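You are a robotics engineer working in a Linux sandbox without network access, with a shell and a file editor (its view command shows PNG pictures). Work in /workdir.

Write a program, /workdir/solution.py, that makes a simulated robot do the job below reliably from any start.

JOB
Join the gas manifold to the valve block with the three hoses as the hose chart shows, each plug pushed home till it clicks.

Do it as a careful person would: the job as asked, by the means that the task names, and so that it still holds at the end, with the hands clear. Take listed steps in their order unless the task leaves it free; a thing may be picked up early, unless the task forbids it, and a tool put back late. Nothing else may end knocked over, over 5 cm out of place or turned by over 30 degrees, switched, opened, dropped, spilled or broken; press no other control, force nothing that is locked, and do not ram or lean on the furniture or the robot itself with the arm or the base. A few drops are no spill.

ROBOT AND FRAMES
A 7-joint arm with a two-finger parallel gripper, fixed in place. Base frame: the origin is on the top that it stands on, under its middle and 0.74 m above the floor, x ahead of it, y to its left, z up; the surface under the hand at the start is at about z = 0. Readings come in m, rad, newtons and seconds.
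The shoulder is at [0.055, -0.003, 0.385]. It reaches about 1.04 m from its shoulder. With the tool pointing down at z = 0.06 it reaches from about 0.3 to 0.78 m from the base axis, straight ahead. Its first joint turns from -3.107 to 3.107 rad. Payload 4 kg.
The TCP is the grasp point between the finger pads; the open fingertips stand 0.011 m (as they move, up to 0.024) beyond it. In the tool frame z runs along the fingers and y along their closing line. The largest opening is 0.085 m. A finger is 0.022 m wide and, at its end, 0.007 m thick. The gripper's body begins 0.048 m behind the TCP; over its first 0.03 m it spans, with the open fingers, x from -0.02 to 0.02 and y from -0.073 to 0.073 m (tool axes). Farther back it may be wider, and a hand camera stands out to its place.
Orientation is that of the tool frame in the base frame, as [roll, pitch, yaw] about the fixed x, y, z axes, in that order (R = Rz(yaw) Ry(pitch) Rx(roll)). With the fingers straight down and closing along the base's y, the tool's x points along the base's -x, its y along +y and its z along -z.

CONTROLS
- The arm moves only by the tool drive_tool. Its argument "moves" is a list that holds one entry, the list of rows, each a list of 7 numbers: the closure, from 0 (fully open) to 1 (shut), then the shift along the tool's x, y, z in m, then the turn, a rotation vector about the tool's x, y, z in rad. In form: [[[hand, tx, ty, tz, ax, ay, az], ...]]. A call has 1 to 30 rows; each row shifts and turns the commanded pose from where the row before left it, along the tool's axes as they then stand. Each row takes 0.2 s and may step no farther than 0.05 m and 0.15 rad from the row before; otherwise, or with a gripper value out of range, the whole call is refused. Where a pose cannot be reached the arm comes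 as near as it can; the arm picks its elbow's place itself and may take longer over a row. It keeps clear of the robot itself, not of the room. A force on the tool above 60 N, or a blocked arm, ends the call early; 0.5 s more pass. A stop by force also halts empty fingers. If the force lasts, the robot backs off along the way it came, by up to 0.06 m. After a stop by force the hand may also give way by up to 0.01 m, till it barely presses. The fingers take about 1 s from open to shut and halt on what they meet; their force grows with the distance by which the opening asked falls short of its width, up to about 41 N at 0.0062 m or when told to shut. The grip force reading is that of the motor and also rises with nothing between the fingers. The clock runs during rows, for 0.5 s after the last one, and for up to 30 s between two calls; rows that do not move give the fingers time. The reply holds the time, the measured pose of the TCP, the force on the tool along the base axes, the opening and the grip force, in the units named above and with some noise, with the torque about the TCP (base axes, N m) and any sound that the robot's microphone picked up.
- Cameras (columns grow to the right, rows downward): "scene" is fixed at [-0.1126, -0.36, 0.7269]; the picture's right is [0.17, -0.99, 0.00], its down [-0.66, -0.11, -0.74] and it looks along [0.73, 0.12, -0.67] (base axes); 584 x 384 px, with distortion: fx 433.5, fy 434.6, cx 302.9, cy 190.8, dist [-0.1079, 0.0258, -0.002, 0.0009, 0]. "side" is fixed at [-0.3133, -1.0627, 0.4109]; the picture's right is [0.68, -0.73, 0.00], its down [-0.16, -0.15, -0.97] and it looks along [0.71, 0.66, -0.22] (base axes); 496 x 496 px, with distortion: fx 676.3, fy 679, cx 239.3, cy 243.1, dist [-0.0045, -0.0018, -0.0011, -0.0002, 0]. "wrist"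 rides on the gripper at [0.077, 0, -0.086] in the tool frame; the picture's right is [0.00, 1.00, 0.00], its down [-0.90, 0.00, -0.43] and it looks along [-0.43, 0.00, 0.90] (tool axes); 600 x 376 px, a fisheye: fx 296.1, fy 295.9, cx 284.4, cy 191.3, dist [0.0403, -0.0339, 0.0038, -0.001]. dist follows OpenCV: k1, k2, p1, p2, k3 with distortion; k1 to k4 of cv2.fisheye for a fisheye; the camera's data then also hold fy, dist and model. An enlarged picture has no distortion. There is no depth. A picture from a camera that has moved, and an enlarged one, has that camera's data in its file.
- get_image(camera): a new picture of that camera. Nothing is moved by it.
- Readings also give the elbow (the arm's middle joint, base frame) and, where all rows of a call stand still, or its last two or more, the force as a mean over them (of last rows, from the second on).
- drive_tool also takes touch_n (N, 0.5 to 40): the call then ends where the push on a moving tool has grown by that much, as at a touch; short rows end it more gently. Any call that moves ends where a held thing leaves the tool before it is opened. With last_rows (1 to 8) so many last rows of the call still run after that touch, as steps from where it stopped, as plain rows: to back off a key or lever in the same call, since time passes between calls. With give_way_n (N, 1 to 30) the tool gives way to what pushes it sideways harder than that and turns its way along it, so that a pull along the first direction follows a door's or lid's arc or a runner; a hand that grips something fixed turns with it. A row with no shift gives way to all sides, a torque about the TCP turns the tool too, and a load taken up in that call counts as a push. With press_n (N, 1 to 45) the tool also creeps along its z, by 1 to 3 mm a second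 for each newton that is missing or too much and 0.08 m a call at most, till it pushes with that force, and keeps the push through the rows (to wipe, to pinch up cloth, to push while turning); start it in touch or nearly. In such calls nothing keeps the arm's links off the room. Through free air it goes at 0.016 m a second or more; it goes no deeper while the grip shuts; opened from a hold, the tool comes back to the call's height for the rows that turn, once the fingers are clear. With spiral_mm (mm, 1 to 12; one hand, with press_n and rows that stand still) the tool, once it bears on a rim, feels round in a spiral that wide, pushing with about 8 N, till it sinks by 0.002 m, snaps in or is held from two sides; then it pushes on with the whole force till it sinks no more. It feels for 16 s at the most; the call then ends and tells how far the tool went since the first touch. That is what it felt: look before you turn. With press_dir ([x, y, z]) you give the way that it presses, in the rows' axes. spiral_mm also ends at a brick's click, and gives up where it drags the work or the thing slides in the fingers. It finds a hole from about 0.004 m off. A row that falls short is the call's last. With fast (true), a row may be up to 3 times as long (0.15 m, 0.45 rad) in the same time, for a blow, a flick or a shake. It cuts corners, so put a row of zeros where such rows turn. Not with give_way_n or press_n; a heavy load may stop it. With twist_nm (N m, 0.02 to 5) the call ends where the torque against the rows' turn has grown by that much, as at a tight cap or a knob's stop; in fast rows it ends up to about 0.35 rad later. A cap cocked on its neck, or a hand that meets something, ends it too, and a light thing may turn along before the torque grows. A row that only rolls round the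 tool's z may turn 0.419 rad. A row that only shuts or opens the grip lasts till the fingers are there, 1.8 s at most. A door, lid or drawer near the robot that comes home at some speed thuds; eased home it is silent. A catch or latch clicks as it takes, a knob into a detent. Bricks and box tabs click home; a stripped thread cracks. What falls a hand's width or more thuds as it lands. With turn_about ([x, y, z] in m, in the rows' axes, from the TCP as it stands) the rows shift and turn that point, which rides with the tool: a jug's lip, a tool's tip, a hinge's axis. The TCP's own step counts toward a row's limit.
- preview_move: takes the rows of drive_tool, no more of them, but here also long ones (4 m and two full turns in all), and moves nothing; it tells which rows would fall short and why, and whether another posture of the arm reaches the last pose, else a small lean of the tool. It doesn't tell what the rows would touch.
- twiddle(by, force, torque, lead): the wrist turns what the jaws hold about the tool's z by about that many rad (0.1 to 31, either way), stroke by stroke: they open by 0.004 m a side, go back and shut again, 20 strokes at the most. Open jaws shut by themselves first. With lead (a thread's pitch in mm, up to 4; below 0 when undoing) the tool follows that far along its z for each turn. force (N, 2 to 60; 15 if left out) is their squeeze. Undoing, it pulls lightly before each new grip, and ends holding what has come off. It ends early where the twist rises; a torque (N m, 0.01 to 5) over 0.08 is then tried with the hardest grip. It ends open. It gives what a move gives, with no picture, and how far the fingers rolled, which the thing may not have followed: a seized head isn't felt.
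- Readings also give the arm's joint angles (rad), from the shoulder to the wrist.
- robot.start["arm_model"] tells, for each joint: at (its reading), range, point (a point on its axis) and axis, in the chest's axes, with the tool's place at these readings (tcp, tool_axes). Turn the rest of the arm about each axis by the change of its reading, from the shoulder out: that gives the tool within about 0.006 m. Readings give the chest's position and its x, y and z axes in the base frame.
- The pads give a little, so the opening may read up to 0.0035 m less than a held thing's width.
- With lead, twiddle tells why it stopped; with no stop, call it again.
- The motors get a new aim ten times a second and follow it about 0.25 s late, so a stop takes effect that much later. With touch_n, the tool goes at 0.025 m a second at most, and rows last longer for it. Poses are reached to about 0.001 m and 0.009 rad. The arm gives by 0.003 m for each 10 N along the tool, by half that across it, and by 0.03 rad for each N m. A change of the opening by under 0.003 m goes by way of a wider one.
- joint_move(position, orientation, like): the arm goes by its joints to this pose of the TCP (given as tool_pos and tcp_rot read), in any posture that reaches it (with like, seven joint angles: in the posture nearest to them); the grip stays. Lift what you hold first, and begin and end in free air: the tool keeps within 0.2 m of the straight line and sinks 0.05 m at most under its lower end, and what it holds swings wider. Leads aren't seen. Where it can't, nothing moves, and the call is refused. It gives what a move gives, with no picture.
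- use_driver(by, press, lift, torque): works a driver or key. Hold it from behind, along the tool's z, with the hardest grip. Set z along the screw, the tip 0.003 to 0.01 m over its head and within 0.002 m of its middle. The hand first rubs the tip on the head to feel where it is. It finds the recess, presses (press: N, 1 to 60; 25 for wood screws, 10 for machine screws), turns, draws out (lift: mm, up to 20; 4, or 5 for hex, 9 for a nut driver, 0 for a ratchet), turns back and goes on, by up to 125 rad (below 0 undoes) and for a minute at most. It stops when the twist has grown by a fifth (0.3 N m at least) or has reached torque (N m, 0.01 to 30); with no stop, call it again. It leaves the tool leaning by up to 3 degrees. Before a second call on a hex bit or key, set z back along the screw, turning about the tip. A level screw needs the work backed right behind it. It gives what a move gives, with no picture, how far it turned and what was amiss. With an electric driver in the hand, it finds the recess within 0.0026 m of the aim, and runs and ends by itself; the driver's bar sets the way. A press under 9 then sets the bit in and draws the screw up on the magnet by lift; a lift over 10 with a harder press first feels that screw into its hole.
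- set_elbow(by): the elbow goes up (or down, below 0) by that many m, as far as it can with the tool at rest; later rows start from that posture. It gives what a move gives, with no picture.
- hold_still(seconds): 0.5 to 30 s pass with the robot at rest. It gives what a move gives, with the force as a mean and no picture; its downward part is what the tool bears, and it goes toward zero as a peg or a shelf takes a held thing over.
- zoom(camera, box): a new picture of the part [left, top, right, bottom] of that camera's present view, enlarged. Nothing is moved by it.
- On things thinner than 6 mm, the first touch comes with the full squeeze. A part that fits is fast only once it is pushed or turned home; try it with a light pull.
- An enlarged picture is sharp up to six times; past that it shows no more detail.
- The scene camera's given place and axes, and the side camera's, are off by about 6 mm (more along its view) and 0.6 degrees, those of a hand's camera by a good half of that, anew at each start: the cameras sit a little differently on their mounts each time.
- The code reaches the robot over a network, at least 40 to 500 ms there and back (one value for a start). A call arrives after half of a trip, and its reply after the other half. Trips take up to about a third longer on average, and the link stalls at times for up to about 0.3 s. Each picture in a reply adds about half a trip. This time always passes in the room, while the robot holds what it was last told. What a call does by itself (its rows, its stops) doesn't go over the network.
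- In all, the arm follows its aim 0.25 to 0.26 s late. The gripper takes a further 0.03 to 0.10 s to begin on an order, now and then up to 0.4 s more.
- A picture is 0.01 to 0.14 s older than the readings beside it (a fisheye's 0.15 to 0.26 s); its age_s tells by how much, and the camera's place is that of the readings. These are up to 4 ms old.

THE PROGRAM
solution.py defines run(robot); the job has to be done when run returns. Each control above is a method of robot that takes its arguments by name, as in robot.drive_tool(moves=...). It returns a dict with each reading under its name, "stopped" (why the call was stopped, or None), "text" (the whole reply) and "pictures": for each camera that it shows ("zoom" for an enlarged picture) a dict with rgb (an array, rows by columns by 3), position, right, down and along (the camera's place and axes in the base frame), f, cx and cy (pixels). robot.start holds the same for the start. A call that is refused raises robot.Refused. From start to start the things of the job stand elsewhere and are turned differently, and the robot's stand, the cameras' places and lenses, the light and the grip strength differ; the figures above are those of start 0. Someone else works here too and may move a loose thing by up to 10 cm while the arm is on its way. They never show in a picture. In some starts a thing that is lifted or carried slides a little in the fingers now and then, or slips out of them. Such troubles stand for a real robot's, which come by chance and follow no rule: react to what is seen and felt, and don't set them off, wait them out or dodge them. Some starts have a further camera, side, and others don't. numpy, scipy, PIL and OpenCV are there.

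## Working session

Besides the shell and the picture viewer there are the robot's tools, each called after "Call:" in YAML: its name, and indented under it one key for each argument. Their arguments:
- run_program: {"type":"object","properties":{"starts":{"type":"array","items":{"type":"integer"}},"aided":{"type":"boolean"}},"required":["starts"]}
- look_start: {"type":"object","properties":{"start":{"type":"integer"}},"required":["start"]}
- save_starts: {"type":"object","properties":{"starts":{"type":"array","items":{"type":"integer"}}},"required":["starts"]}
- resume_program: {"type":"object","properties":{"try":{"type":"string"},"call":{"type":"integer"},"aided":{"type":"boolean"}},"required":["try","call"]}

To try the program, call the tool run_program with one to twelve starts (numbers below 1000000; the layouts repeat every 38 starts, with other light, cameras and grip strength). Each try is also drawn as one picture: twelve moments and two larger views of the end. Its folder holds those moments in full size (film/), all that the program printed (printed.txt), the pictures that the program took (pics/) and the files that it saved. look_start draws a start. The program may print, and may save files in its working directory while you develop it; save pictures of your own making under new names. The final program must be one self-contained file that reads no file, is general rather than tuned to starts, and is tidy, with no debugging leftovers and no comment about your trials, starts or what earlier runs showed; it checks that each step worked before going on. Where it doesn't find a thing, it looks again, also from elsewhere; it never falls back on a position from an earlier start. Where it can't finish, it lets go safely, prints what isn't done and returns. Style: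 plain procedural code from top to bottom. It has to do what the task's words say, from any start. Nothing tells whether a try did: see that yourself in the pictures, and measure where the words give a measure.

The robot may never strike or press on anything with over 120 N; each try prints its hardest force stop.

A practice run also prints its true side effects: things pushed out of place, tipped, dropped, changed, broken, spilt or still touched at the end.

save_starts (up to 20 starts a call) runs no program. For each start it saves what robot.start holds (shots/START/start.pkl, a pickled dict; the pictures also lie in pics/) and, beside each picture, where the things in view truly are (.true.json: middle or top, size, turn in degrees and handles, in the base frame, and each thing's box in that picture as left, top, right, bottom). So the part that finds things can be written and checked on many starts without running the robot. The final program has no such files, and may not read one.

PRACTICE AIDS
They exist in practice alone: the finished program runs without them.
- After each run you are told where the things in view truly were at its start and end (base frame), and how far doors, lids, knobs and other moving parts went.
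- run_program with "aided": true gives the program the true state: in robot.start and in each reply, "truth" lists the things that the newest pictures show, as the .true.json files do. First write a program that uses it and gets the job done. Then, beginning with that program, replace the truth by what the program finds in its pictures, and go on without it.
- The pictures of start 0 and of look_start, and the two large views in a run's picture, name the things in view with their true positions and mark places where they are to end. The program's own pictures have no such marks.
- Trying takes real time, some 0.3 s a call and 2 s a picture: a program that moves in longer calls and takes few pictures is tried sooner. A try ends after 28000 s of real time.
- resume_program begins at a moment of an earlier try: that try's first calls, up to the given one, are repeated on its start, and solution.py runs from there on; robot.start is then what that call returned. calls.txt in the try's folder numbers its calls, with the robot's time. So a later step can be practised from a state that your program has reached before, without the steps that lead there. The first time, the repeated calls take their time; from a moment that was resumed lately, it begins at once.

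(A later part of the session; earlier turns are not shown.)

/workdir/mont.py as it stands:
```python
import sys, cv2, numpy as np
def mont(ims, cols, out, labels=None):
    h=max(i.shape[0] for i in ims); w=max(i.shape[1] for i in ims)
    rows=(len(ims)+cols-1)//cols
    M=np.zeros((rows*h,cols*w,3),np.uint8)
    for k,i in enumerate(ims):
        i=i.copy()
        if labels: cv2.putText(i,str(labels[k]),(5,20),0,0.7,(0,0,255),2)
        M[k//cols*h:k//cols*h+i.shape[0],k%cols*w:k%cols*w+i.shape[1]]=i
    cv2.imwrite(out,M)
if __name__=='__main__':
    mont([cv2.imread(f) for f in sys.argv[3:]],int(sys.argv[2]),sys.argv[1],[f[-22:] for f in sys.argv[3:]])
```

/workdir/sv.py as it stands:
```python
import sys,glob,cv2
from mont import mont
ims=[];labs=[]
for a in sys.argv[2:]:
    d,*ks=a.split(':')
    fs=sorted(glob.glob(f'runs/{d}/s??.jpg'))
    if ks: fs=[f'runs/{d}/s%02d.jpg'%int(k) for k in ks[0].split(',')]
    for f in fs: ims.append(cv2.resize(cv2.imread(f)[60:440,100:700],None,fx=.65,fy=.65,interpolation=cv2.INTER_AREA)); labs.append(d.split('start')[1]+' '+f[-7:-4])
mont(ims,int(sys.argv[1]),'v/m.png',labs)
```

```bash
cd /workdir && python3 sv.py 4 030_start67:1,2,3,4,5,6,7,8,9,10,11,12,13,14,15,16; awk '$1>=423 && $1<=590' runs/030_start67/replies.txt | sed 's/j\[[^]]*\]//' | grep -v "g0.08" | cut -c1-80
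```

```text
426.7 p[0.507, 0.095, 0.088] f[0.0, -2.0, -0.0] g0.0222  |  | None
427.8 p[0.512, 0.094, 0.089] f[-1.0, -0.0, 1.0] g0.0222  |  | None
430.4 p[0.513, 0.094, 0.046] f[-0.0, 0.0, 0.0] g0.0222  |  | None
431.5 p[0.512, 0.094, 0.045] f[-1.0, 1.0, 0.0] g0.0222  |  | None
432.6 p[0.512, 0.094, 0.046] f[-0.0, -0.0, 0.0] g0.0222  |  | None
434.4 p[0.512, 0.095, 0.024] f[-0.0, -0.0, 0.0] g0.0222  |  | None
436.2 p[0.513, 0.095, 0.024] f[-1.0, -0.0, 3.0] g0.0047  |  | None
438.4 p[0.513, 0.065, 0.037] f[0.0, 2.0, -1.0] g0.0047  |  | None
450.4 p[0.709, 0.061, 0.095] f[-5.0, 1.0, -1.0] g0.0050  |  | stopped in row 9: 
454.1 p[0.714, 0.061, 0.032] f[-6.0, 1.0, 5.0] g0.0050  |  | None
455.6 p[0.714, 0.061, 0.033] f[-2.0, 1.0, 0.0] g0.0167  |  | None
456.7 p[0.712, 0.057, 0.05] f[-2.0, -0.0, 0.0] g0.0171  |  | None
462.6 p[0.711, 0.059, 0.165] f[-3.0, 1.0, -2.0] g0.0171  |  | stopped in row 4: 
468.8 p[0.666, 0.069, 0.043] f[0.0, -0.0, 4.0] g0.0169  |  | None
475.4 p[0.663, 0.071, 0.184] f[0.0, 0.0, -1.0] g0.0171  |  | None
494.4 p[0.683, 0.082, 0.092] f[1.0, 0.0, 0.0] g0.0284  |  | None
497.1 p[0.685, 0.084, 0.05] f[-0.0, 1.0, 2.0] g0.0284  |  | None
498.1 p[0.683, 0.083, 0.05] f[-0.0, -1.0, 1.0] g0.0279  |  | None
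499.2 p[0.683, 0.083, 0.048] f[1.0, -0.0, 2.0] g0.0280  |  | None
500.3 p[0.684, 0.081, 0.05] f[0.0, -1.0, 1.0] g0.0282  |  | None
502.1 p[0.685, 0.083, 0.028] f[1.0, 0.0, 1.0] g0.0282  |  | None
503.2 p[0.684, 0.083, 0.027] f[2.0, -1.0, 1.0] g0.0282  |  | None
504.5 p[0.683, 0.083, 0.027] f[-0.0, 0.0, 1.0] g0.0182  |  | None
513.9 p[0.611, 0.103, 0.046] f[1.0, 0.0, 0.0] g0.0182  |  | None
515.8 p[0.608, 0.088, 0.028] f[0.0, 1.0, 0.0] g0.0182  |  | None
516.9 p[0.608, 0.087, 0.028] f[-0.0, 0.0, -0.0] g0.0304  |  | None
518.0 p[0.607, 0.086, 0.047] f[0.0, 0.0, -0.0] g0.0304  |  | None
524.4 p[0.61, 0.084, 0.186] f[0.0, -0.0, -1.0] g0.0304  |  | None
539.2 p[0.603, 0.082, 0.089] f[1.0, 0.0, -0.0] g0.0355  |  | None
540.3 p[0.608, 0.085, 0.092] f[0.0, 0.0, -0.0] g0.0355  |  | None
541.4 p[0.606, 0.084, 0.092] f[0.0, 0.0, -0.0] g0.0355  |  | None
542.3 p[0.606, 0.084, 0.092] f[-1.0, 0.0, 0.0] g0.0355  |  | None
545.5 p[0.605, 0.085, 0.049] f[0.0, -0.0, 0.0] g0.0355  |  | None
546.6 p[0.607, 0.086, 0.048] f[0.0, -1.0, 0.0] g0.0355  |  | None
547.6 p[0.607, 0.086, 0.048] f[-0.0, -0.0, -0.0] g0.0355  |  | None
548.7 p[0.606, 0.087, 0.049] f[0.0, 0.0, -0.0] g0.0355  |  | None
550.5 p[0.605, 0.087, 0.025] f[-0.0, -0.0, -0.0] g0.0355  |  | None
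551.6 p[0.607, 0.086, 0.027] f[1.0, -0.0, -0.0] g0.0355  |  | None
552.7 p[0.605, 0.087, 0.027] f[0.0, 1.0, -0.0] g0.0355  |  | None
553.8 p[0.607, 0.087, 0.026] f[0.0, -1.0, -1.0] g0.0355  |  | None
555.3 p[0.607, 0.087, 0.026] f[-0.0, -0.0, 0.0] g0.0190  |  | None
565.3 p[0.75, 0.096, 0.097] f[-5.0, -0.0, -1.0] g0.0190  |  | stopped in row 8: 
571.5 p[0.775, 0.045, 0.05] f[-6.0, 1.0, 1.0] g0.0190  |  | None
573.5 p[0.77, 0.034, 0.029] f[-7.0, 2.0, 2.0] g0.0190  |  | None
575.0 p[0.77, 0.034, 0.029] f[-0.0, -1.0, -0.0] g0.0316  |  | None
576.1 p[0.773, 0.03, 0.047] f[-0.0, 0.0, -0.0] g0.0316  |  | None
582.5 p[0.774, 0.032, 0.189] f[0.0, 0.0, 0.0] g0.0316  |  | None
```

View /workdir/v/m.png

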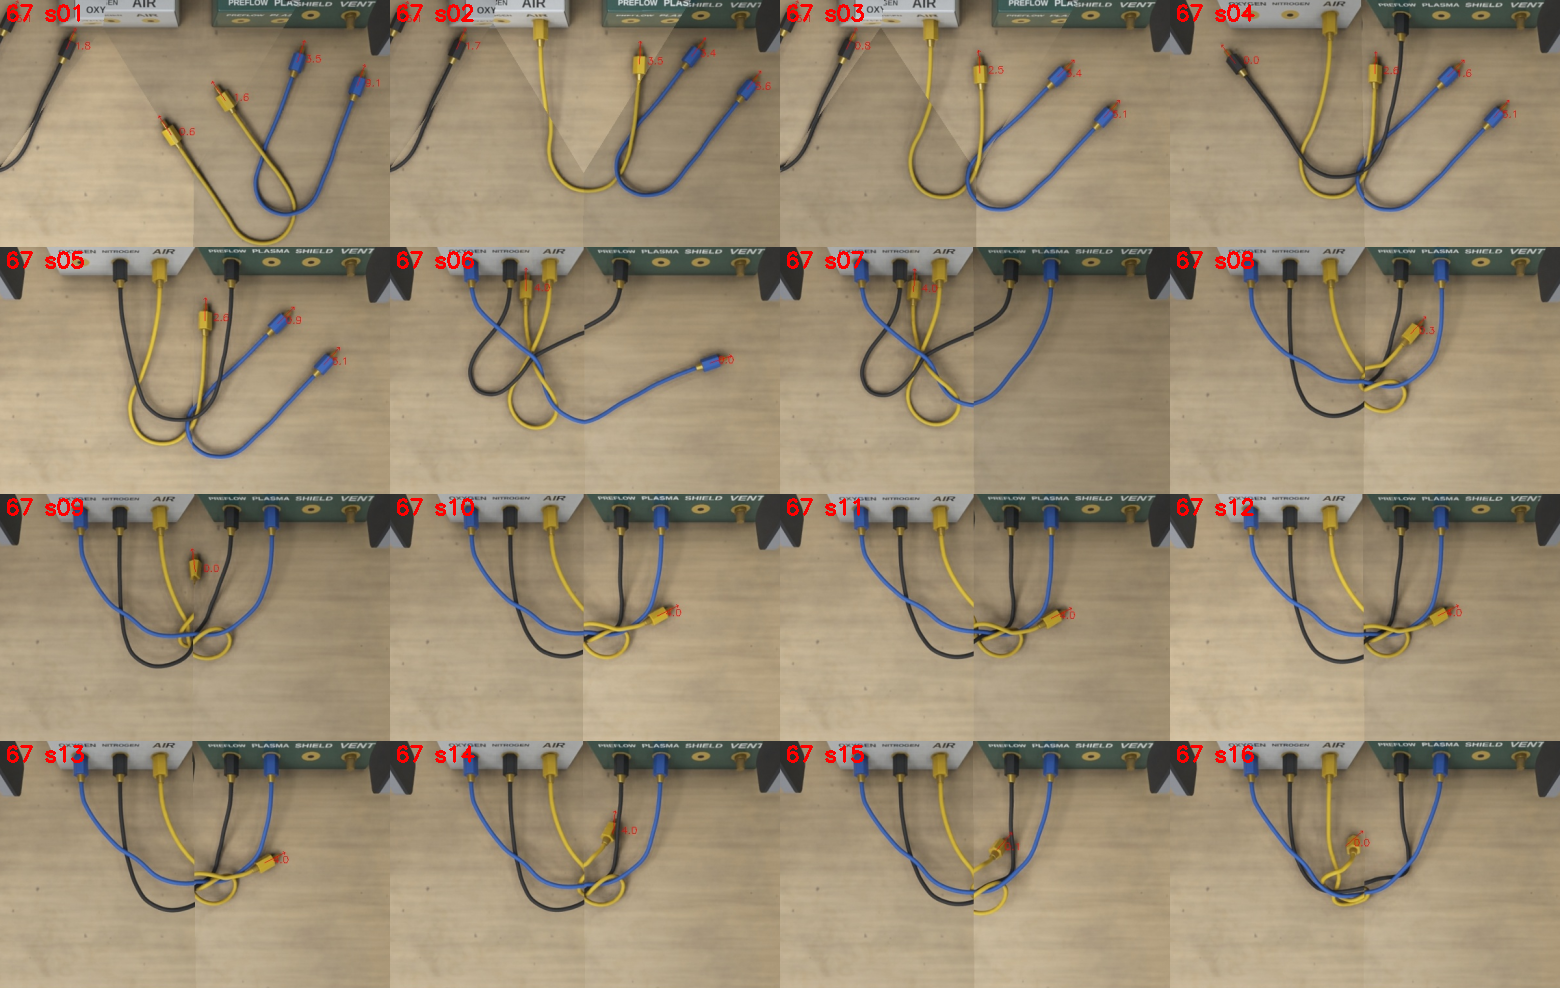

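```bash
cd /workdir && cat t16.py | head -60
```

```text
from dev import *
def dbg(*a,**k): pass
def surveys(d):
    log,bench,a=pickle.load(open(d+'/data.pkl','rb'))
    fs=sorted(glob.glob(d+'/pics/*zoom.png')); eyes={f:json.load(open(f[:-4]+'.json')) for f in fs}
    k=0; start=0
    for e in log:
        if e[1]=='survey':
            views=[]
            for v in e[2]:
                for i in range(start,len(fs)):
                    f=fs[i]
                    if np.linalg.norm(np.array(eyes[f]['position'])+v['axes']@a['mount'][:3]-v['eye'])<0.0004 and abs(eyes[f]['f']-v['focal'][0])<1: start=i+1; views.append(vw(f,a['mount'])); break
            b=dict(bench,ports=[dict(p,filled=h) for p,h in zip(bench['ports'],e[3])],views=views,failures=[],cleared=[])
            seen=[];plugs=[]
            for view in views:
                for colour in CHART:
                    for plug in loose_plugs_in(b,view,colour,at_height(view,[300,300],0),0.33):
                        seen.append(dict(plug, view=view, merit=plug["likeness"] - np.linalg.norm((plug["centre"] - view["eye"])[:2])))
            for colour in CHART:
                dd=[]
                for plug in sorted(seen,key=lambda p:-p['merit']):
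                    if plug['colour']==colour and all(apart(plug['centre'],o['centre'])>0.024 for o in dd): dd.append(plug)
                plugs+=dd[:len(open_ports(b,colour))]
            pair_up(b,plugs); b['plugs']=plugs; k+=1
            yield k,b,a
def uv(b,p):
    d=p-b["middle"]; return np.stack([-d@left_of(b["heading"]), -d@ahead(b["heading"])],-1)
def px(b,p): return np.int32((uv(b,p)+[.4,.1])*1000)
def draw(im,b,course,col): cv2.polylines(im,[px(b,course)],False,col,1,cv2.LINE_AA)
if __name__=='__main__':
    ims=[]
    for d in sys.argv[1:]:
        d='runs/'+d; prev=None
        for k,b,a in surveys(d):
            im=cv2.imread(d+'/s%02d.jpg'%k)
            if prev is not None:
                for p in prev['plugs']:
                    now=[q for q in b['ports'] if q['name']==p['port']['name']][0]
                    if now['filled']: draw(im,b,hose_after(p),(0,255,0)); ims.append(cv2.resize(im[60:420,100:700],None,fx=.65,fy=.65))
            prev=b
    mont(ims,5,'v/m.png')
```

```bash
cd /workdir && ls && wc -l src/*.py && cat build.py && cat src/a_base.py
```

```text
build.py
dev.py
dv.py
ed.py
h1.py
he0.npy
lib.py
m1.py
m2.py
m3.py
mk.py
mont.py
mot.py
pics
runs
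shots
solution.py
src
start0
summ.py
sv.py
t1.py
t10.py
t11.py
t12.py
t13.py
t14.py
t15.py
t16.py
t17.py
t18.py
t19.py
t2.py
t20.py
t3.py
t4.py
t5.py
t6.py
t7.py
t8.py
t9.py
v
  325 src/a_base.py
  174 src/b_blocks.py
  239 src/c_plugs.py
  201 src/d_plan.py
  308 src/e_act.py
   49 src/f_run.py
   57 src/z_dbg.py
 1353 total
import glob,sys,re
parts=sorted(glob.glob('/workdir/src/[a-y]_*.py'))
s="".join(open(f).read() for f in parts)
if len(sys.argv)>1 and sys.argv[1]=='final':
    s="".join(l for l in s.splitlines(True) if '#DBG' not in l)
else:
    s+=open('/workdir/src/z_dbg.py').read()
open('/workdir/solution.py','w').write(s)
compile(s,'solution.py','exec'); print(len(s.splitlines()),'lines')
"""Join the gas manifold to the valve block with the three hoses, as the hose chart shows.

Lengths are in m and angles in rad. A heading is a direction on the bench top. A plug is given by
the centre of its hexagonal body and by its axes: toward the nose, to the left and up.
"""
import itertools

import cv2
import numpy as np
from scipy.optimize import least_squares
from scipy.spatial.transform import Rotation

# The hose chart, and the ports of each block from left to right.
CHART = {"yellow": ("AIR", "SHIELD"), "black": ("NITROGEN", "PREFLOW"), "blue": ("OXYGEN", "PLASMA")}
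PORTS = {"manifold": ("OXYGEN", "NITROGEN", "AIR"), "valve block": ("PREFLOW", "PLASMA", "SHIELD")}

# The blocks.
PORT_PITCH = 0.055
PORT_HEIGHT = 0.045
RING_RADIUS = 0.0125
BLOCK_HEIGHT = 0.09
KNOB_HEIGHT = 0.12

# The plugs and hoses.
BODY_HALF = 0.013
BODY_RADIUS = 0.0104
NOSE_RADIUS = 0.004
NOSE_END = 0.027
FERRULE_END = -0.023
FERRULE_RADII = (0.006, 0.0045)
HOSE_RADIUS = 0.003
HOSE_LENGTH = 0.52
RESTING_HEIGHT = 0.009

# The robot.
OPENING = 0.085
FINGERTIP = 0.0235
WRIST_TO_TCP = 0.309
REACH = (0.26, 0.72)
TWIST_LIMIT = 2.85
CAMERA = np.array([0.077, 0.0, -0.086])
CAMERA_DIP = np.radians(64.5)
HIGH = 0.43
TRAVEL_HEIGHT = 0.155
CARRY_HEIGHT = 0.098
LEAN = 0.2
ARM_GIVE = 0.0002  # m per newton
SNAG = 6  # newtons; a plug that is home holds little more
UP = np.array([0.0, 0.0, 1.0])


# ---------------------------------------------------------------- geometry

def wrap(angle):
    return (angle + np.pi) % (2 * np.pi) - np.pi


def ahead(heading):
    return np.stack([np.cos(heading), np.sin(heading), np.zeros_like(heading)], axis=-1)


def left_of(heading):
    return ahead(heading + np.pi / 2)


def turn(vector):
    return Rotation.from_rotvec(vector).as_matrix()


def tool_frame(heading, lean=0.0, roll=0.0):
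    """Fingers down, camera behind; lean swings the fingertips forward and roll swings them left."""
    return Rotation.from_euler("yxz", [-lean, roll, heading]).as_matrix() @ np.diag([-1.0, 1.0, -1.0])


def heading_of(frame):
    return np.arctan2(-frame[0, 1], frame[1, 1])


def pointing(plug):
    return np.arctan2(plug["axes"][1, 0], plug["axes"][0, 0])


def apart(first, second):
    """The distance between places as seen from above."""
    return np.linalg.norm((first - second)[..., :2], axis=-1)


def grid(*ranges):
    return np.array(list(itertools.product(*ranges)), float)


# ---------------------------------------------------------------- moving the arm

def take(arm, reply):
    """Keep the newest readings, and what was heard."""
    arm["now"] = reply
    arm["place"] = np.array(reply["tool_pos"], float)
    arm["frame"] = Rotation.from_euler("xyz", reply["tcp_rot"]).as_matrix()
    arm["heard"] += " " + str(reply.get("heard", ""))
    dbg_reply(reply)  #DBG
    return reply


def drive(arm, steps, **options):
    """Run steps of six numbers with the present grip, till they end or one is stopped."""
    rows = [[arm["grip"]] + [float(value) for value in step] for step in steps]
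    for first in range(0, len(rows), 30):
        reply = take(arm, arm["robot"].drive_tool(moves=[rows[first:first + 30]], **options))
        if reply["stopped"]:
            return False
    return True


def bearing(arm, place):
    return np.arctan2(place[1] - arm["shoulder"][1], place[0] - arm["shoulder"][0])


def twist(arm, place, heading):
    """How far the last joint has to turn for this heading."""
    return wrap(heading + np.pi - bearing(arm, place))


def within_twist(arm, place, heading):
    needed = twist(arm, place, heading)
    return heading + np.clip(needed, -TWIST_LIMIT, TWIST_LIMIT) - needed


def stretch(arm, place, frame):
    """The distance from the shoulder to the wrist."""
    return np.linalg.norm(place - WRIST_TO_TCP * frame[:, 2] - arm["shoulder"])


def reaches(arm, place, frame):
    return REACH[0] <= stretch(arm, place, frame) <= REACH[1] and abs(twist(arm, place, heading_of(frame))) < TWIST_LIMIT + 0.1


def within_reach(arm, place, frame):
    """The nearest place at the same height that the arm reaches."""
    outward = ahead(bearing(arm, place))
    for _ in range(40):
        distance = stretch(arm, place, frame)
        place = place + outward * (np.clip(distance, *REACH) - distance)
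    return place


def steps_between(arm, start, goal, pace):
    """Steps along a straight line, turning the way round that the last joint allows."""
    (place, frame), (goal_place, goal_frame) = start, goal
    swing = (twist(arm, goal_place, heading_of(goal_frame)) - twist(arm, place, heading_of(frame))
             + wrap(bearing(arm, goal_place) - bearing(arm, place)))
    tilt = Rotation.from_matrix(frame.T @ turn(-swing * UP) @ goal_frame).as_rotvec()
    count = 1 + int(max(np.linalg.norm(goal_place - place) / pace, (abs(swing) + np.linalg.norm(tilt)) / 0.14))
    frames = [turn(share * swing * UP) @ frame @ turn(share * tilt) for share in np.linspace(0, 1, count + 1)]
    return [np.r_[this.T @ (goal_place - place) / count, Rotation.from_matrix(this.T @ following).as_rotvec()]
            for this, following in zip(frames, frames[1:])]


def move(arm, *poses, pace=0.04, **options):
    """Go through these poses (place, frame) and come to rest; False if it was stopped or fell short."""
    steps, start = [], (arm["place"], arm["frame"])
    for pose in poses:
        steps += steps_between(arm, start, pose, pace) + [np.zeros(6)]
        start = pose
    return (drive(arm, steps, **options) and np.linalg.norm(start[0] - arm["place"]) < 0.015
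            and Rotation.from_matrix(start[1].T @ arm["frame"]).magnitude() < 0.12)


def trim(arm, place, frame, tolerance=0.0008):
    """Take up what a move has left over."""
    for _ in range(3):
        if np.linalg.norm(place - arm["place"]) < tolerance or not move(arm, (place, frame), pace=0.01):
            break
    return np.linalg.norm(place - arm["place"])


def raised(arm, place, frame, height):
    return within_reach(arm, np.r_[place[:2], max(height, place[2])], frame), frame


def go_upright(arm, place, frame):
    """Go by the joints, high over the chart, into the posture with the elbow on top and the wrist unwound."""
    if arm["place"][2] < HIGH - 0.01:
        move(arm, raised(arm, arm["place"], arm["frame"], HIGH))
    above, _ = raised(arm, place, frame, HIGH)
    posture = [bearing(arm, place), 0.4, 0.0, 1.4, 0.0, 1.3, twist(arm, place, heading_of(frame))]
    try:
        take(arm, arm["robot"].joint_move(position=above.tolist(), like=[float(angle) for angle in posture],
                                          orientation=Rotation.from_matrix(frame).as_euler("xyz").tolist()))
    except arm["robot"].Refused:
        move(arm, (above, frame))
    return move(arm, raised(arm, place, frame, TRAVEL_HEIGHT), (place, frame))


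def contorted(arm):
    """Whether the elbow has sunk to one side or the wrist has flipped over."""
    joints = arm["now"]["joint angles"]
    sunk = abs(joints[2]) > 0.9 and arm["now"]["elbow"][2] < 0.5
    return sunk or abs(joints[6] - twist(arm, arm["place"], heading_of(arm["frame"]))) > 1.9


def travel(arm, place, frame):
    """Take the empty hand to a pose by way of a height that clears the blocks."""
    height = max(TRAVEL_HEIGHT, min(place[2], arm["place"][2]))
    poses = [(place, frame)]
    if place[2] < height - 0.005:
        poses.insert(0, raised(arm, place, frame, height))
    if arm["place"][2] < height - 0.005:
        poses.insert(0, raised(arm, arm["place"], arm["frame"], height))
    arrived = move(arm, *poses)
    if contorted(arm): dbg("contorted %s twist %.2f" % (arm["now"]["joint angles"], twist(arm, arm["place"], heading_of(arm["frame"]))))  #DBG
    return go_upright(arm, place, frame) if contorted(arm) else arrived


def set_opening(arm, width):
    """The opening that the next rows ask for."""
    arm["grip"] = float(np.clip(1 - width / OPENING, 0, 1))


def work_fingers(arm, width):
    set_opening(arm, width)
    drive(arm, [np.zeros(6)])
    return arm["now"]["finger_gap"]


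# ---------------------------------------------------------------- cameras

def as_view(picture):
    u, _, vt = np.linalg.svd(np.column_stack([picture["right"], picture["down"], picture["along"]]))
    return {"rgb": np.asarray(picture["rgb"], np.float32), "eye": np.array(picture["position"], float), "axes": u @ vt,
            "focal": np.array([picture["f"], picture.get("fy", picture["f"])], float),
            "centre": np.array([picture["cx"], picture["cy"]], float),
            "model": picture.get("model"), "dist": np.array(picture.get("dist", []), float)}


def remounted(view, mount):
    """The view with the camera shifted and turned on its mount."""
    return dict(view, eye=view["eye"] + view["axes"] @ mount[:3], axes=view["axes"] @ turn(mount[3:]))


def project(view, points):
    """Pixels of points; the hand camera is a fisheye, and its enlarged pictures have no distortion."""
    seen = (np.asarray(points) - view["eye"]) @ view["axes"]
    if view["model"] != "fisheye":
        return seen[..., :2] / np.maximum(seen[..., 2:], 1e-3) * view["focal"] + view["centre"]
    across = np.hypot(seen[..., :1], seen[..., 1:2]) + 1e-12
    angle = np.minimum(np.arctan2(across, seen[..., 2:]), 1.4)
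    bent = angle * np.polyval(np.r_[view["dist"][::-1], 1.0], angle ** 2)
    return seen[..., :2] / across * bent * view["focal"] + view["centre"]


def at_height(view, pixel, height):
    """The point at this height that a pixel shows."""
    flat = ((np.asarray(pixel, float) - view["centre"]) / view["focal"]).reshape(1, 1, 2)
    if view["model"] == "fisheye":
        flat = cv2.fisheye.undistortPoints(flat, np.eye(3), view["dist"])
    elif view["dist"].size:
        flat = cv2.undistortPoints(flat, np.eye(3), view["dist"])
    ray = view["axes"] @ np.r_[flat.ravel(), 1.0]
    return view["eye"] + ray * (height - view["eye"][2]) / min(ray[2], -1e-3)


def sample(image, pixels):
    """The image between its pixels, and zero outside of it."""
    flat = np.asarray(pixels, np.float32).reshape(-1, 2)
    padded = np.resize(flat, (len(flat) // 1024 + 1, 1024, 2))
    values = cv2.remap(image, padded, None, cv2.INTER_LINEAR)
    return values.reshape((-1,) + image.shape[2:])[:len(flat)].reshape(np.shape(pixels)[:-1] + image.shape[2:])


def ramp(values, low, high):
    return np.clip((values - low) / (high - low), 0, 1).astype(np.float32)


def colour_maps(rgb):
    """How much each pixel looks like each colour, from 0 to 1, with the wood as the reference."""
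    red, green, blue = np.log(cv2.GaussianBlur(rgb, (0, 0), 0.7) + 8).transpose(2, 0, 1)
    light, cold, verdant = (red + green) / 2, blue - (red + green) / 2, green - red
    wood = (cold > -0.6) & (cold < -0.17) & (verdant > -0.3) & (verdant < 0) & (light > 4.3)
    usual = [np.median(part[wood]) for part in (light, cold, verdant)] if wood.mean() > 0.04 else [5.0, -0.34, -0.13]
    light, cold, verdant = light - usual[0], cold - usual[1], verdant - usual[2]
    gold, azure = ramp(cold, -0.2, -0.5), ramp(cold, 0.5, 0.8)
    dark, sheen = ramp(light, -0.4, -0.7) * ramp(cold, 0.0, 0.16), ramp(light, -0.2, -0.4) * ramp(cold, 0.16, 0.26)
    return {"brass": gold, "yellow": gold, "blue": azure, "wood": ramp(abs(cold), 0.2, 0.12),
            "black": np.maximum(dark, sheen) * ramp(verdant, 0.4, 0.28) * (1 - cv2.dilate(azure, np.ones((3, 3)))),
            "green": ramp(verdant, 0.22, 0.36) * ramp(verdant / 2 - cold, -0.3, -0.22)}


def hand_points(opening):
    """Corners of the fingers, their links, the gripper's body and the camera, in the tool's axes."""
    half = opening / 2
    points = np.vstack([grid((-0.011, 0.011), (half, half + 0.008), (FINGERTIP, 0.012)),
                        grid((-0.0135, 0.0135), (half + 0.017,), (0.008, -0.006)),
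                        grid((-0.0195, 0.0195), (half, half + 0.022), (-0.016, -0.032, -0.048, -0.064)),
                        grid((-0.012, 0.012), (half + 0.036,), (-0.02, -0.04)),
                        grid((-0.02, 0.02), (0.04, 0.07), (-0.055, -0.078)),
                        grid((-0.04, 0.04), (0.0, 0.035), (-0.078, -0.12, -0.2)),
                        grid((-0.065, 0.1), (0.02,), (-0.08, -0.13))])
    return np.r_[points, points * [1, -1, 1]]


def look(arm, target, size):
    """An enlarged view of about this size around a target; its colour maps leave the fingers out."""
    drive(arm, [np.zeros(6)])
    lens = dict(arm["lens"], eye=arm["place"] + arm["frame"] @ CAMERA, axes=arm["frame"] @ arm["lens"]["axes"])
    lens = remounted(lens, arm["mount"])
    extent = np.array(lens["rgb"].shape[1::-1])
    half = min(lens["focal"][0] * np.arctan2(size / 2, np.linalg.norm(target - lens["eye"])), extent.min() / 2)
    middle = np.clip(project(lens, target), half, extent - half)
    box = [int(round(edge)) for edge in np.r_[middle - half, middle + half]]
    view = remounted(as_view(arm["robot"].zoom(camera="wrist", box=box)["pictures"]["zoom"]), arm["mount"])
    fingers = hand_points(arm["now"]["finger_gap"])
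    uncovered = np.ones(view["rgb"].shape[:2], np.float32)
    for side in (1, -1):
        corners = fingers[(side * fingers[:, 1] > 0) & (fingers[:, 2] > -0.05)]
        cv2.fillConvexPoly(uncovered, cv2.convexHull(np.int32(project(view, arm["place"] + corners @ arm["frame"].T))), 0)
    return dict(view, maps={name: values * uncovered for name, values in colour_maps(view["rgb"]).items()})


def viewpoint(arm, target, heading, dip, distance, lean=None):
    """The tool's pose for looking along a heading and down by dip at a target, as nearly as it can."""
    frame = tool_frame(within_twist(arm, target, heading), CAMERA_DIP - dip if lean is None else lean)
    eye = target - distance * (np.cos(dip) * ahead(heading) - np.sin(dip) * UP)
    return within_reach(arm, eye - frame @ CAMERA, frame), frame
```

```bash
cd /workdir && cat src/d_plan.py
```

```text
# ---------------------------------------------------------------- choosing what to take, and how

def grip_at(spot, heading, lean, roll, opening, floor):
    """The grip with the pads on either side of a spot and the fingertips this far over the bench."""
    frame = tool_frame(heading, lean, roll)
    height = floor - (hand_points(opening) @ frame.T)[:, 2].min()
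    return {"place": spot + frame[:, 2] * (height - spot[2]) / frame[2, 2], "frame": frame, "opening": opening, "spot": spot}


def in_the_way(plug, course):
    """Where the plug's view shows hoses and plugs other than this end of this hose."""
    view, centre, nose = plug["view"], plug["centre"], plug["axes"][:, 0]
    scale = view["focal"][0] / ((centre - view["eye"]) @ view["axes"][:, 2])
    masks = {colour: np.uint8(view["maps"][colour] > 0.5) for colour in CHART}
    for colour, line, radius in ((plug["colour"], centre + np.outer((-0.008, 0.008), nose), 0.012),
                                 (plug["colour"], [centre] + [place for place, _ in course], 0.0045),
                                 ("yellow", centre + np.outer((-0.02, -0.016), nose), 0.007),
                                 ("yellow", centre + np.outer((0.016, 0.024), nose), 0.0055)):
        cv2.polylines(masks[colour], [np.int32(project(view, line))], False, 0, int(2 * radius * scale))
    disc = cv2.getStructuringElement(cv2.MORPH_ELLIPSE, (int(0.0012 * scale) * 2 + 1,) * 2)
    return np.float32(np.max([cv2.morphologyEx(mask, cv2.MORPH_OPEN, disc) for mask in masks.values()], axis=0))


def crowding(view, mask, grip):
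    """How much of a mask lies where the fingers come down, and how much just beside that."""
    heading, outside = heading_of(grip["frame"]), grip["opening"] / 2 + 0.008
    along, across = grid(np.linspace(-0.013, 0.013, 14), np.linspace(-outside - 0.012, outside + 0.012, 51)).T
    taken = sample(mask, project(view, grip["spot"] + np.outer(along, ahead(heading)) + np.outer(across, left_of(heading))))
    return taken[abs(across) <= outside].mean(), taken[abs(across) > outside].mean()


def usable(arm, bench, grip):
    return (reaches(arm, grip["place"], grip["frame"])
            and hand_clearance(bench, grip["place"], grip["frame"], grip["opening"]) > 0.002)


def grip_for_plugging(arm, bench, plug):
    """The best grip on the plug's body that leaves its nose free, with its cost; None if there is none."""
    heading, grips = pointing(plug), []
    hand_heading = within_twist(arm, plug["centre"], heading)
    if abs(hand_heading - heading) > 0.25 or twist(arm, plug["centre"], hand_heading) > 1.3:
        return None
    mask = in_the_way(plug, hose_behind(plug, 0.06))
    for (opening, aside), back, lean, roll in itertools.product(((0.036, 0), (0.027, 0), (0.032, 0.0025), (0.032, -0.0025)),
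                                                                (0.0045, 0.01), (LEAN, 0.35), (0, 0.08, -0.08)):
        spot = plug["centre"] - back * ahead(heading) + aside * left_of(heading)
        grip = grip_at(spot, hand_heading, lean, roll, opening + 0.03 * abs(hand_heading - heading), 0.0013)
        if usable(arm, bench, grip):
            under, beside = crowding(plug["view"], mask, grip)
            cost = 20 * under + 0.5 * beside + 5 * (0.036 - opening) + 10 * (back - 0.0045) + 0.5 * (lean - LEAN) + 1.5 * abs(roll)
            if under < 0.025:
                grips.append(dict(grip, cost=cost))
    return min(grips, key=lambda grip: grip["cost"], default=None)


def failures_near(bench, place, distance):
    return sum(apart(place, other) < distance for other in bench["failures"])


def holding_points(plug, course):
    """Where a plug and its hose can be held for a move: (spot, heading, thickness, how far behind the plug's centre)."""
    heading = pointing(plug)
    parts = [(0.028, NOSE_RADIUS), (-0.027, FERRULE_RADII[0])] + [(along, BODY_RADIUS) for along in np.linspace(-0.016, 0.016, 5)]
    on_plug = [(plug["centre"] + along * ahead(heading), heading, 2 * radius, -along) for along, radius in parts]
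    on_hose = [(*entry, 2 * HOSE_RADIUS, 0.006 * (index + 1) - FERRULE_END) for index, entry in enumerate(course)]
    return (on_plug if plug["fit"] > 0.4 else []) + on_hose[2:-2]


def grip_for_shifting(arm, bench, plug):
    """The best grip, anywhere on a plug or on the hose behind it, for moving the plug; None if there is none.
    Its "free" is the length of hose behind the fingers that no other hose lies across."""
    course = hose_behind(plug, 0.25)
    mask, grips, crossings = in_the_way(plug, course), [], [1.0]
    for spot, heading, thickness, overhang in holding_points(plug, course):
        if sample(mask, project(plug["view"], spot + np.outer((0, 0.003), ahead(heading)))).max() > 0.5:
            crossings.append(overhang)
        leans = (0, 0.12, -0.12) if overhang > 0.03 else (0, 0.2, -0.2, 0.4, -0.4)
        tried = failures_near(bench, spot, 0.012) + 0.3 * failures_near(bench, spot, 0.05)
        for end, play, lean, roll in itertools.product((0, np.pi), (0.016, 0.007), leans, (0, 0.12, -0.12)):
            grip = grip_at(spot, heading + end, lean, roll, thickness + play, 0.0004 if overhang > 0.03 else 0.0013)
            swing = twist(arm, spot, heading + end) + wrap(bench["heading"] - heading)
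            if usable(arm, bench, grip):
                under, beside = crowding(plug["view"], mask, grip)
                cost = (30 * under + 0.5 * beside + 7 * abs(overhang) + 15 * (0.016 - play) + 0.5 * abs(lean) + 2 * abs(roll)
                        + 0.02 * end + max(0, abs(swing) - TWIST_LIMIT) + tried)
                grips.append(dict(grip, cost=cost, heading=heading, thickness=thickness, overhang=overhang))
    best = min(grips, key=lambda grip: grip["cost"], default=None)
    return best and dict(best, free=min(at for at in crossings if at >= best["overhang"]) - best["overhang"])


def hose_between(first, second):
    """Places along a hose whose plugs lie like these two."""
    bulge, share = 0.25, np.linspace(0, 1, 60)[:, None]
    for _ in range(4):
        course = [first["centre"], first["centre"] - bulge * first["axes"][:, 0], second["centre"] - bulge * second["axes"][:, 0], second["centre"]]
        while len(course) > 1:
            course = [this + share * (following - this) for this, following in zip(course, course[1:])]
        bulge += HOSE_LENGTH - apart(course[0][1:], course[0][:-1]).sum()
    return course[0]


def lying_at(centre, partner):
    """How a plug that is left here comes to lie: pointing away from its hose's bend, and dragged toward it by a fixed partner."""
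    forward, across = ahead(pointing(partner)), left_of(pointing(partner))
    bend = partner["centre"] - 0.24 * forward + np.clip(0.35 * (centre - partner["centre"]) @ across, -0.1, 0.1) * across
    heading = np.arctan2(centre[1] - bend[1], centre[0] - bend[0])
    dragged = 0 if is_loose(partner) else max(0, apart(centre, bend) - 0.23)
    return {"centre": centre - dragged * ahead(heading), "axes": turn(heading * UP)}


def partner_after(plug):
    """How the plug's partner will lie once the plug is home."""
    partner = plug["partner"]
    return lying_at(partner["centre"], seated(plug["port"])) if is_loose(partner) else partner


def hose_after(plug):
    return hose_between(seated(plug["port"]), partner_after(plug))


def others_than(bench, plug):
    return [other for other in bench["plugs"] if other["colour"] != plug["colour"]]


def threat(plug, other):
    """How surely plugging in one plug will lay its hose, or drag its partner, over another plug; from 0 to 1."""
    near = apart(hose_after(plug), other["centre"]).min()
    if drags(plug):
        near = min(near, apart(partner_after(plug)["centre"], other["centre"]) / 2)
    return ramp(near, 0.04, 0.02)


def drags(plug):
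    return apart(partner_after(plug)["centre"], plug["partner"]["centre"]) > 0.04


def looping(bench, plug, place):
    """How surely the hose crosses itself if the plug is brought to this place; from 0 to 1."""
    side = np.sign((plug["port"]["place"] - bench["middle"]) @ left_of(bench["heading"]))
    return ramp(side * (place - plug["partner"]["centre"]) @ left_of(bench["heading"]), 0.05, 0.01)


def drawback(arm, bench, plug):
    """What speaks against taking this plug next: a poor grip, a long way, a loop, or a hose laid where plugs lie or will lie."""
    grip, port = grip_for_plugging(arm, bench, plug), plug["port"]["place"]
    cost = (grip["cost"] if grip else 4.0) + failures_near(bench, plug["centre"], 0.012)
    if is_loose(plug["partner"]):
        cost += 0.3 + 2 * apart(port, plug["centre"]) + 4.5 * looping(bench, plug, port)
    for other in others_than(bench, plug):
        cost += threat(plug, other) + (2.5 * threat(plug, partner_after(other)) if drags(other) else 0)
    return cost


def room_at(bench, colours, places):
    """How far each place is from the nearest hose of these colours in the last survey."""
    steps = np.arange(-0.5, 0.5, 0.002)
    cells = bench["middle"] + np.stack(np.broadcast_arrays(steps, steps[:, None], RESTING_HEIGHT), axis=-1)
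    taken = np.any([sample(view["maps"][colour], project(view, cells)) > 0.5 for view in bench["views"] for colour in colours], axis=0)
    taken = cv2.morphologyEx(np.uint8(taken), cv2.MORPH_OPEN, np.ones((2, 2)))
    return sample(0.002 * cv2.distanceTransform(1 - taken, cv2.DIST_L2, 3), ((places - bench["middle"])[..., :2] - steps[0]) / 0.002)


def clear_places(bench, plug):
    """Ways to lay the plug down, the best first: near its port, clear of the hoses as they lie and as they will lie,
    not where that has just failed and, if its hose is pinned down, not across another hose."""
    colours, others, partner = [colour for colour in CHART if colour != plug["colour"]], others_than(bench, plug), plug["partner"]
    courses = [hose_between(*[seated(port) for port in bench["ports"] if port["colour"] == colour]) for colour in colours]
    courses = np.vstack(courses + [hose_after(other) for other in others]
                        + [partner["centre"] - np.outer(np.linspace(-0.02, 0.12, 15), partner["axes"][:, 0])])
    ways = [lying_at(bench["middle"] + aside * left_of(bench["heading"]) - out * ahead(bench["heading"]), partner)
            for aside, out in grid(np.arange(-0.3, 0.31, 0.01), np.arange(0.09, 0.25, 0.01))]
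    spots = np.array([way["centre"] + np.outer((0.02, 0, -0.02), way["axes"][:, 0]) for way in ways])
    routes = np.linspace(plug["centre"], spots[:, 1], 60, axis=1)
    crosses = ((room_at(bench, colours, routes) < 0.004) & (apart(routes, plug["centre"]) > 0.02)).any(axis=1)
    for way, spot, room, across in zip(ways, spots, room_at(bench, colours, spots).min(axis=1), crosses):
        own = hose_between(partner, way)
        room_later = apart(courses[:, None], spot).min()
        crowded = sum(apart(own, other["centre"]).min() < 0.03 for other in others)
        way["cost"] = (12 * max(0, 0.04 - room) + 8 * max(0, 0.055 - room_later) + 0.3 * crowded + looping(bench, plug, way["centre"])
                       + 0.4 * max(0, abs(wrap(pointing(way) - bench["heading"])) - 0.6)
                       + 0.5 * apart(way["centre"], plug["centre"]) + 0.8 * apart(way["centre"], plug["port"]["place"])
                       + 0.3 * sum(apart(way["centre"], place) < 0.04 for place in bench["laid"])
                       + 0.6 * (across and plug.get("pinned", False)))
    return sorted(ways, key=lambda way: way["cost"])


def clear_pose(arm, bench, plug):
    """The hand's pose that sets the plug it has hold of down in the open, where it is easy to take."""
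    for way in clear_places(bench, plug):
        rotation = turn((pointing(way) - pointing(plug)) * UP)
        frame, place = rotation @ arm["frame"], way["centre"] + rotation @ (arm["place"] - plug["centre"])
        place[2] = 0.001 - (hand_points(0.02) @ frame.T)[:, 2].min()
        later = grip_at(way["centre"], pointing(way), LEAN, 0, 0.036, 0.0013)
        if (reaches(arm, place, frame) and hand_clearance(bench, place, frame, 0.036) > 0.005
                and REACH[0] + 0.02 < stretch(arm, later["place"], later["frame"]) < REACH[1] - 0.02):
            dbg("clear cost %.2f pinned %s" % (way["cost"], plug.get("pinned")), None, dict(plug, **way))  #DBG
            bench["laid"].append(way["centre"])
            return place, frame
    return arm["place"], arm["frame"]
```

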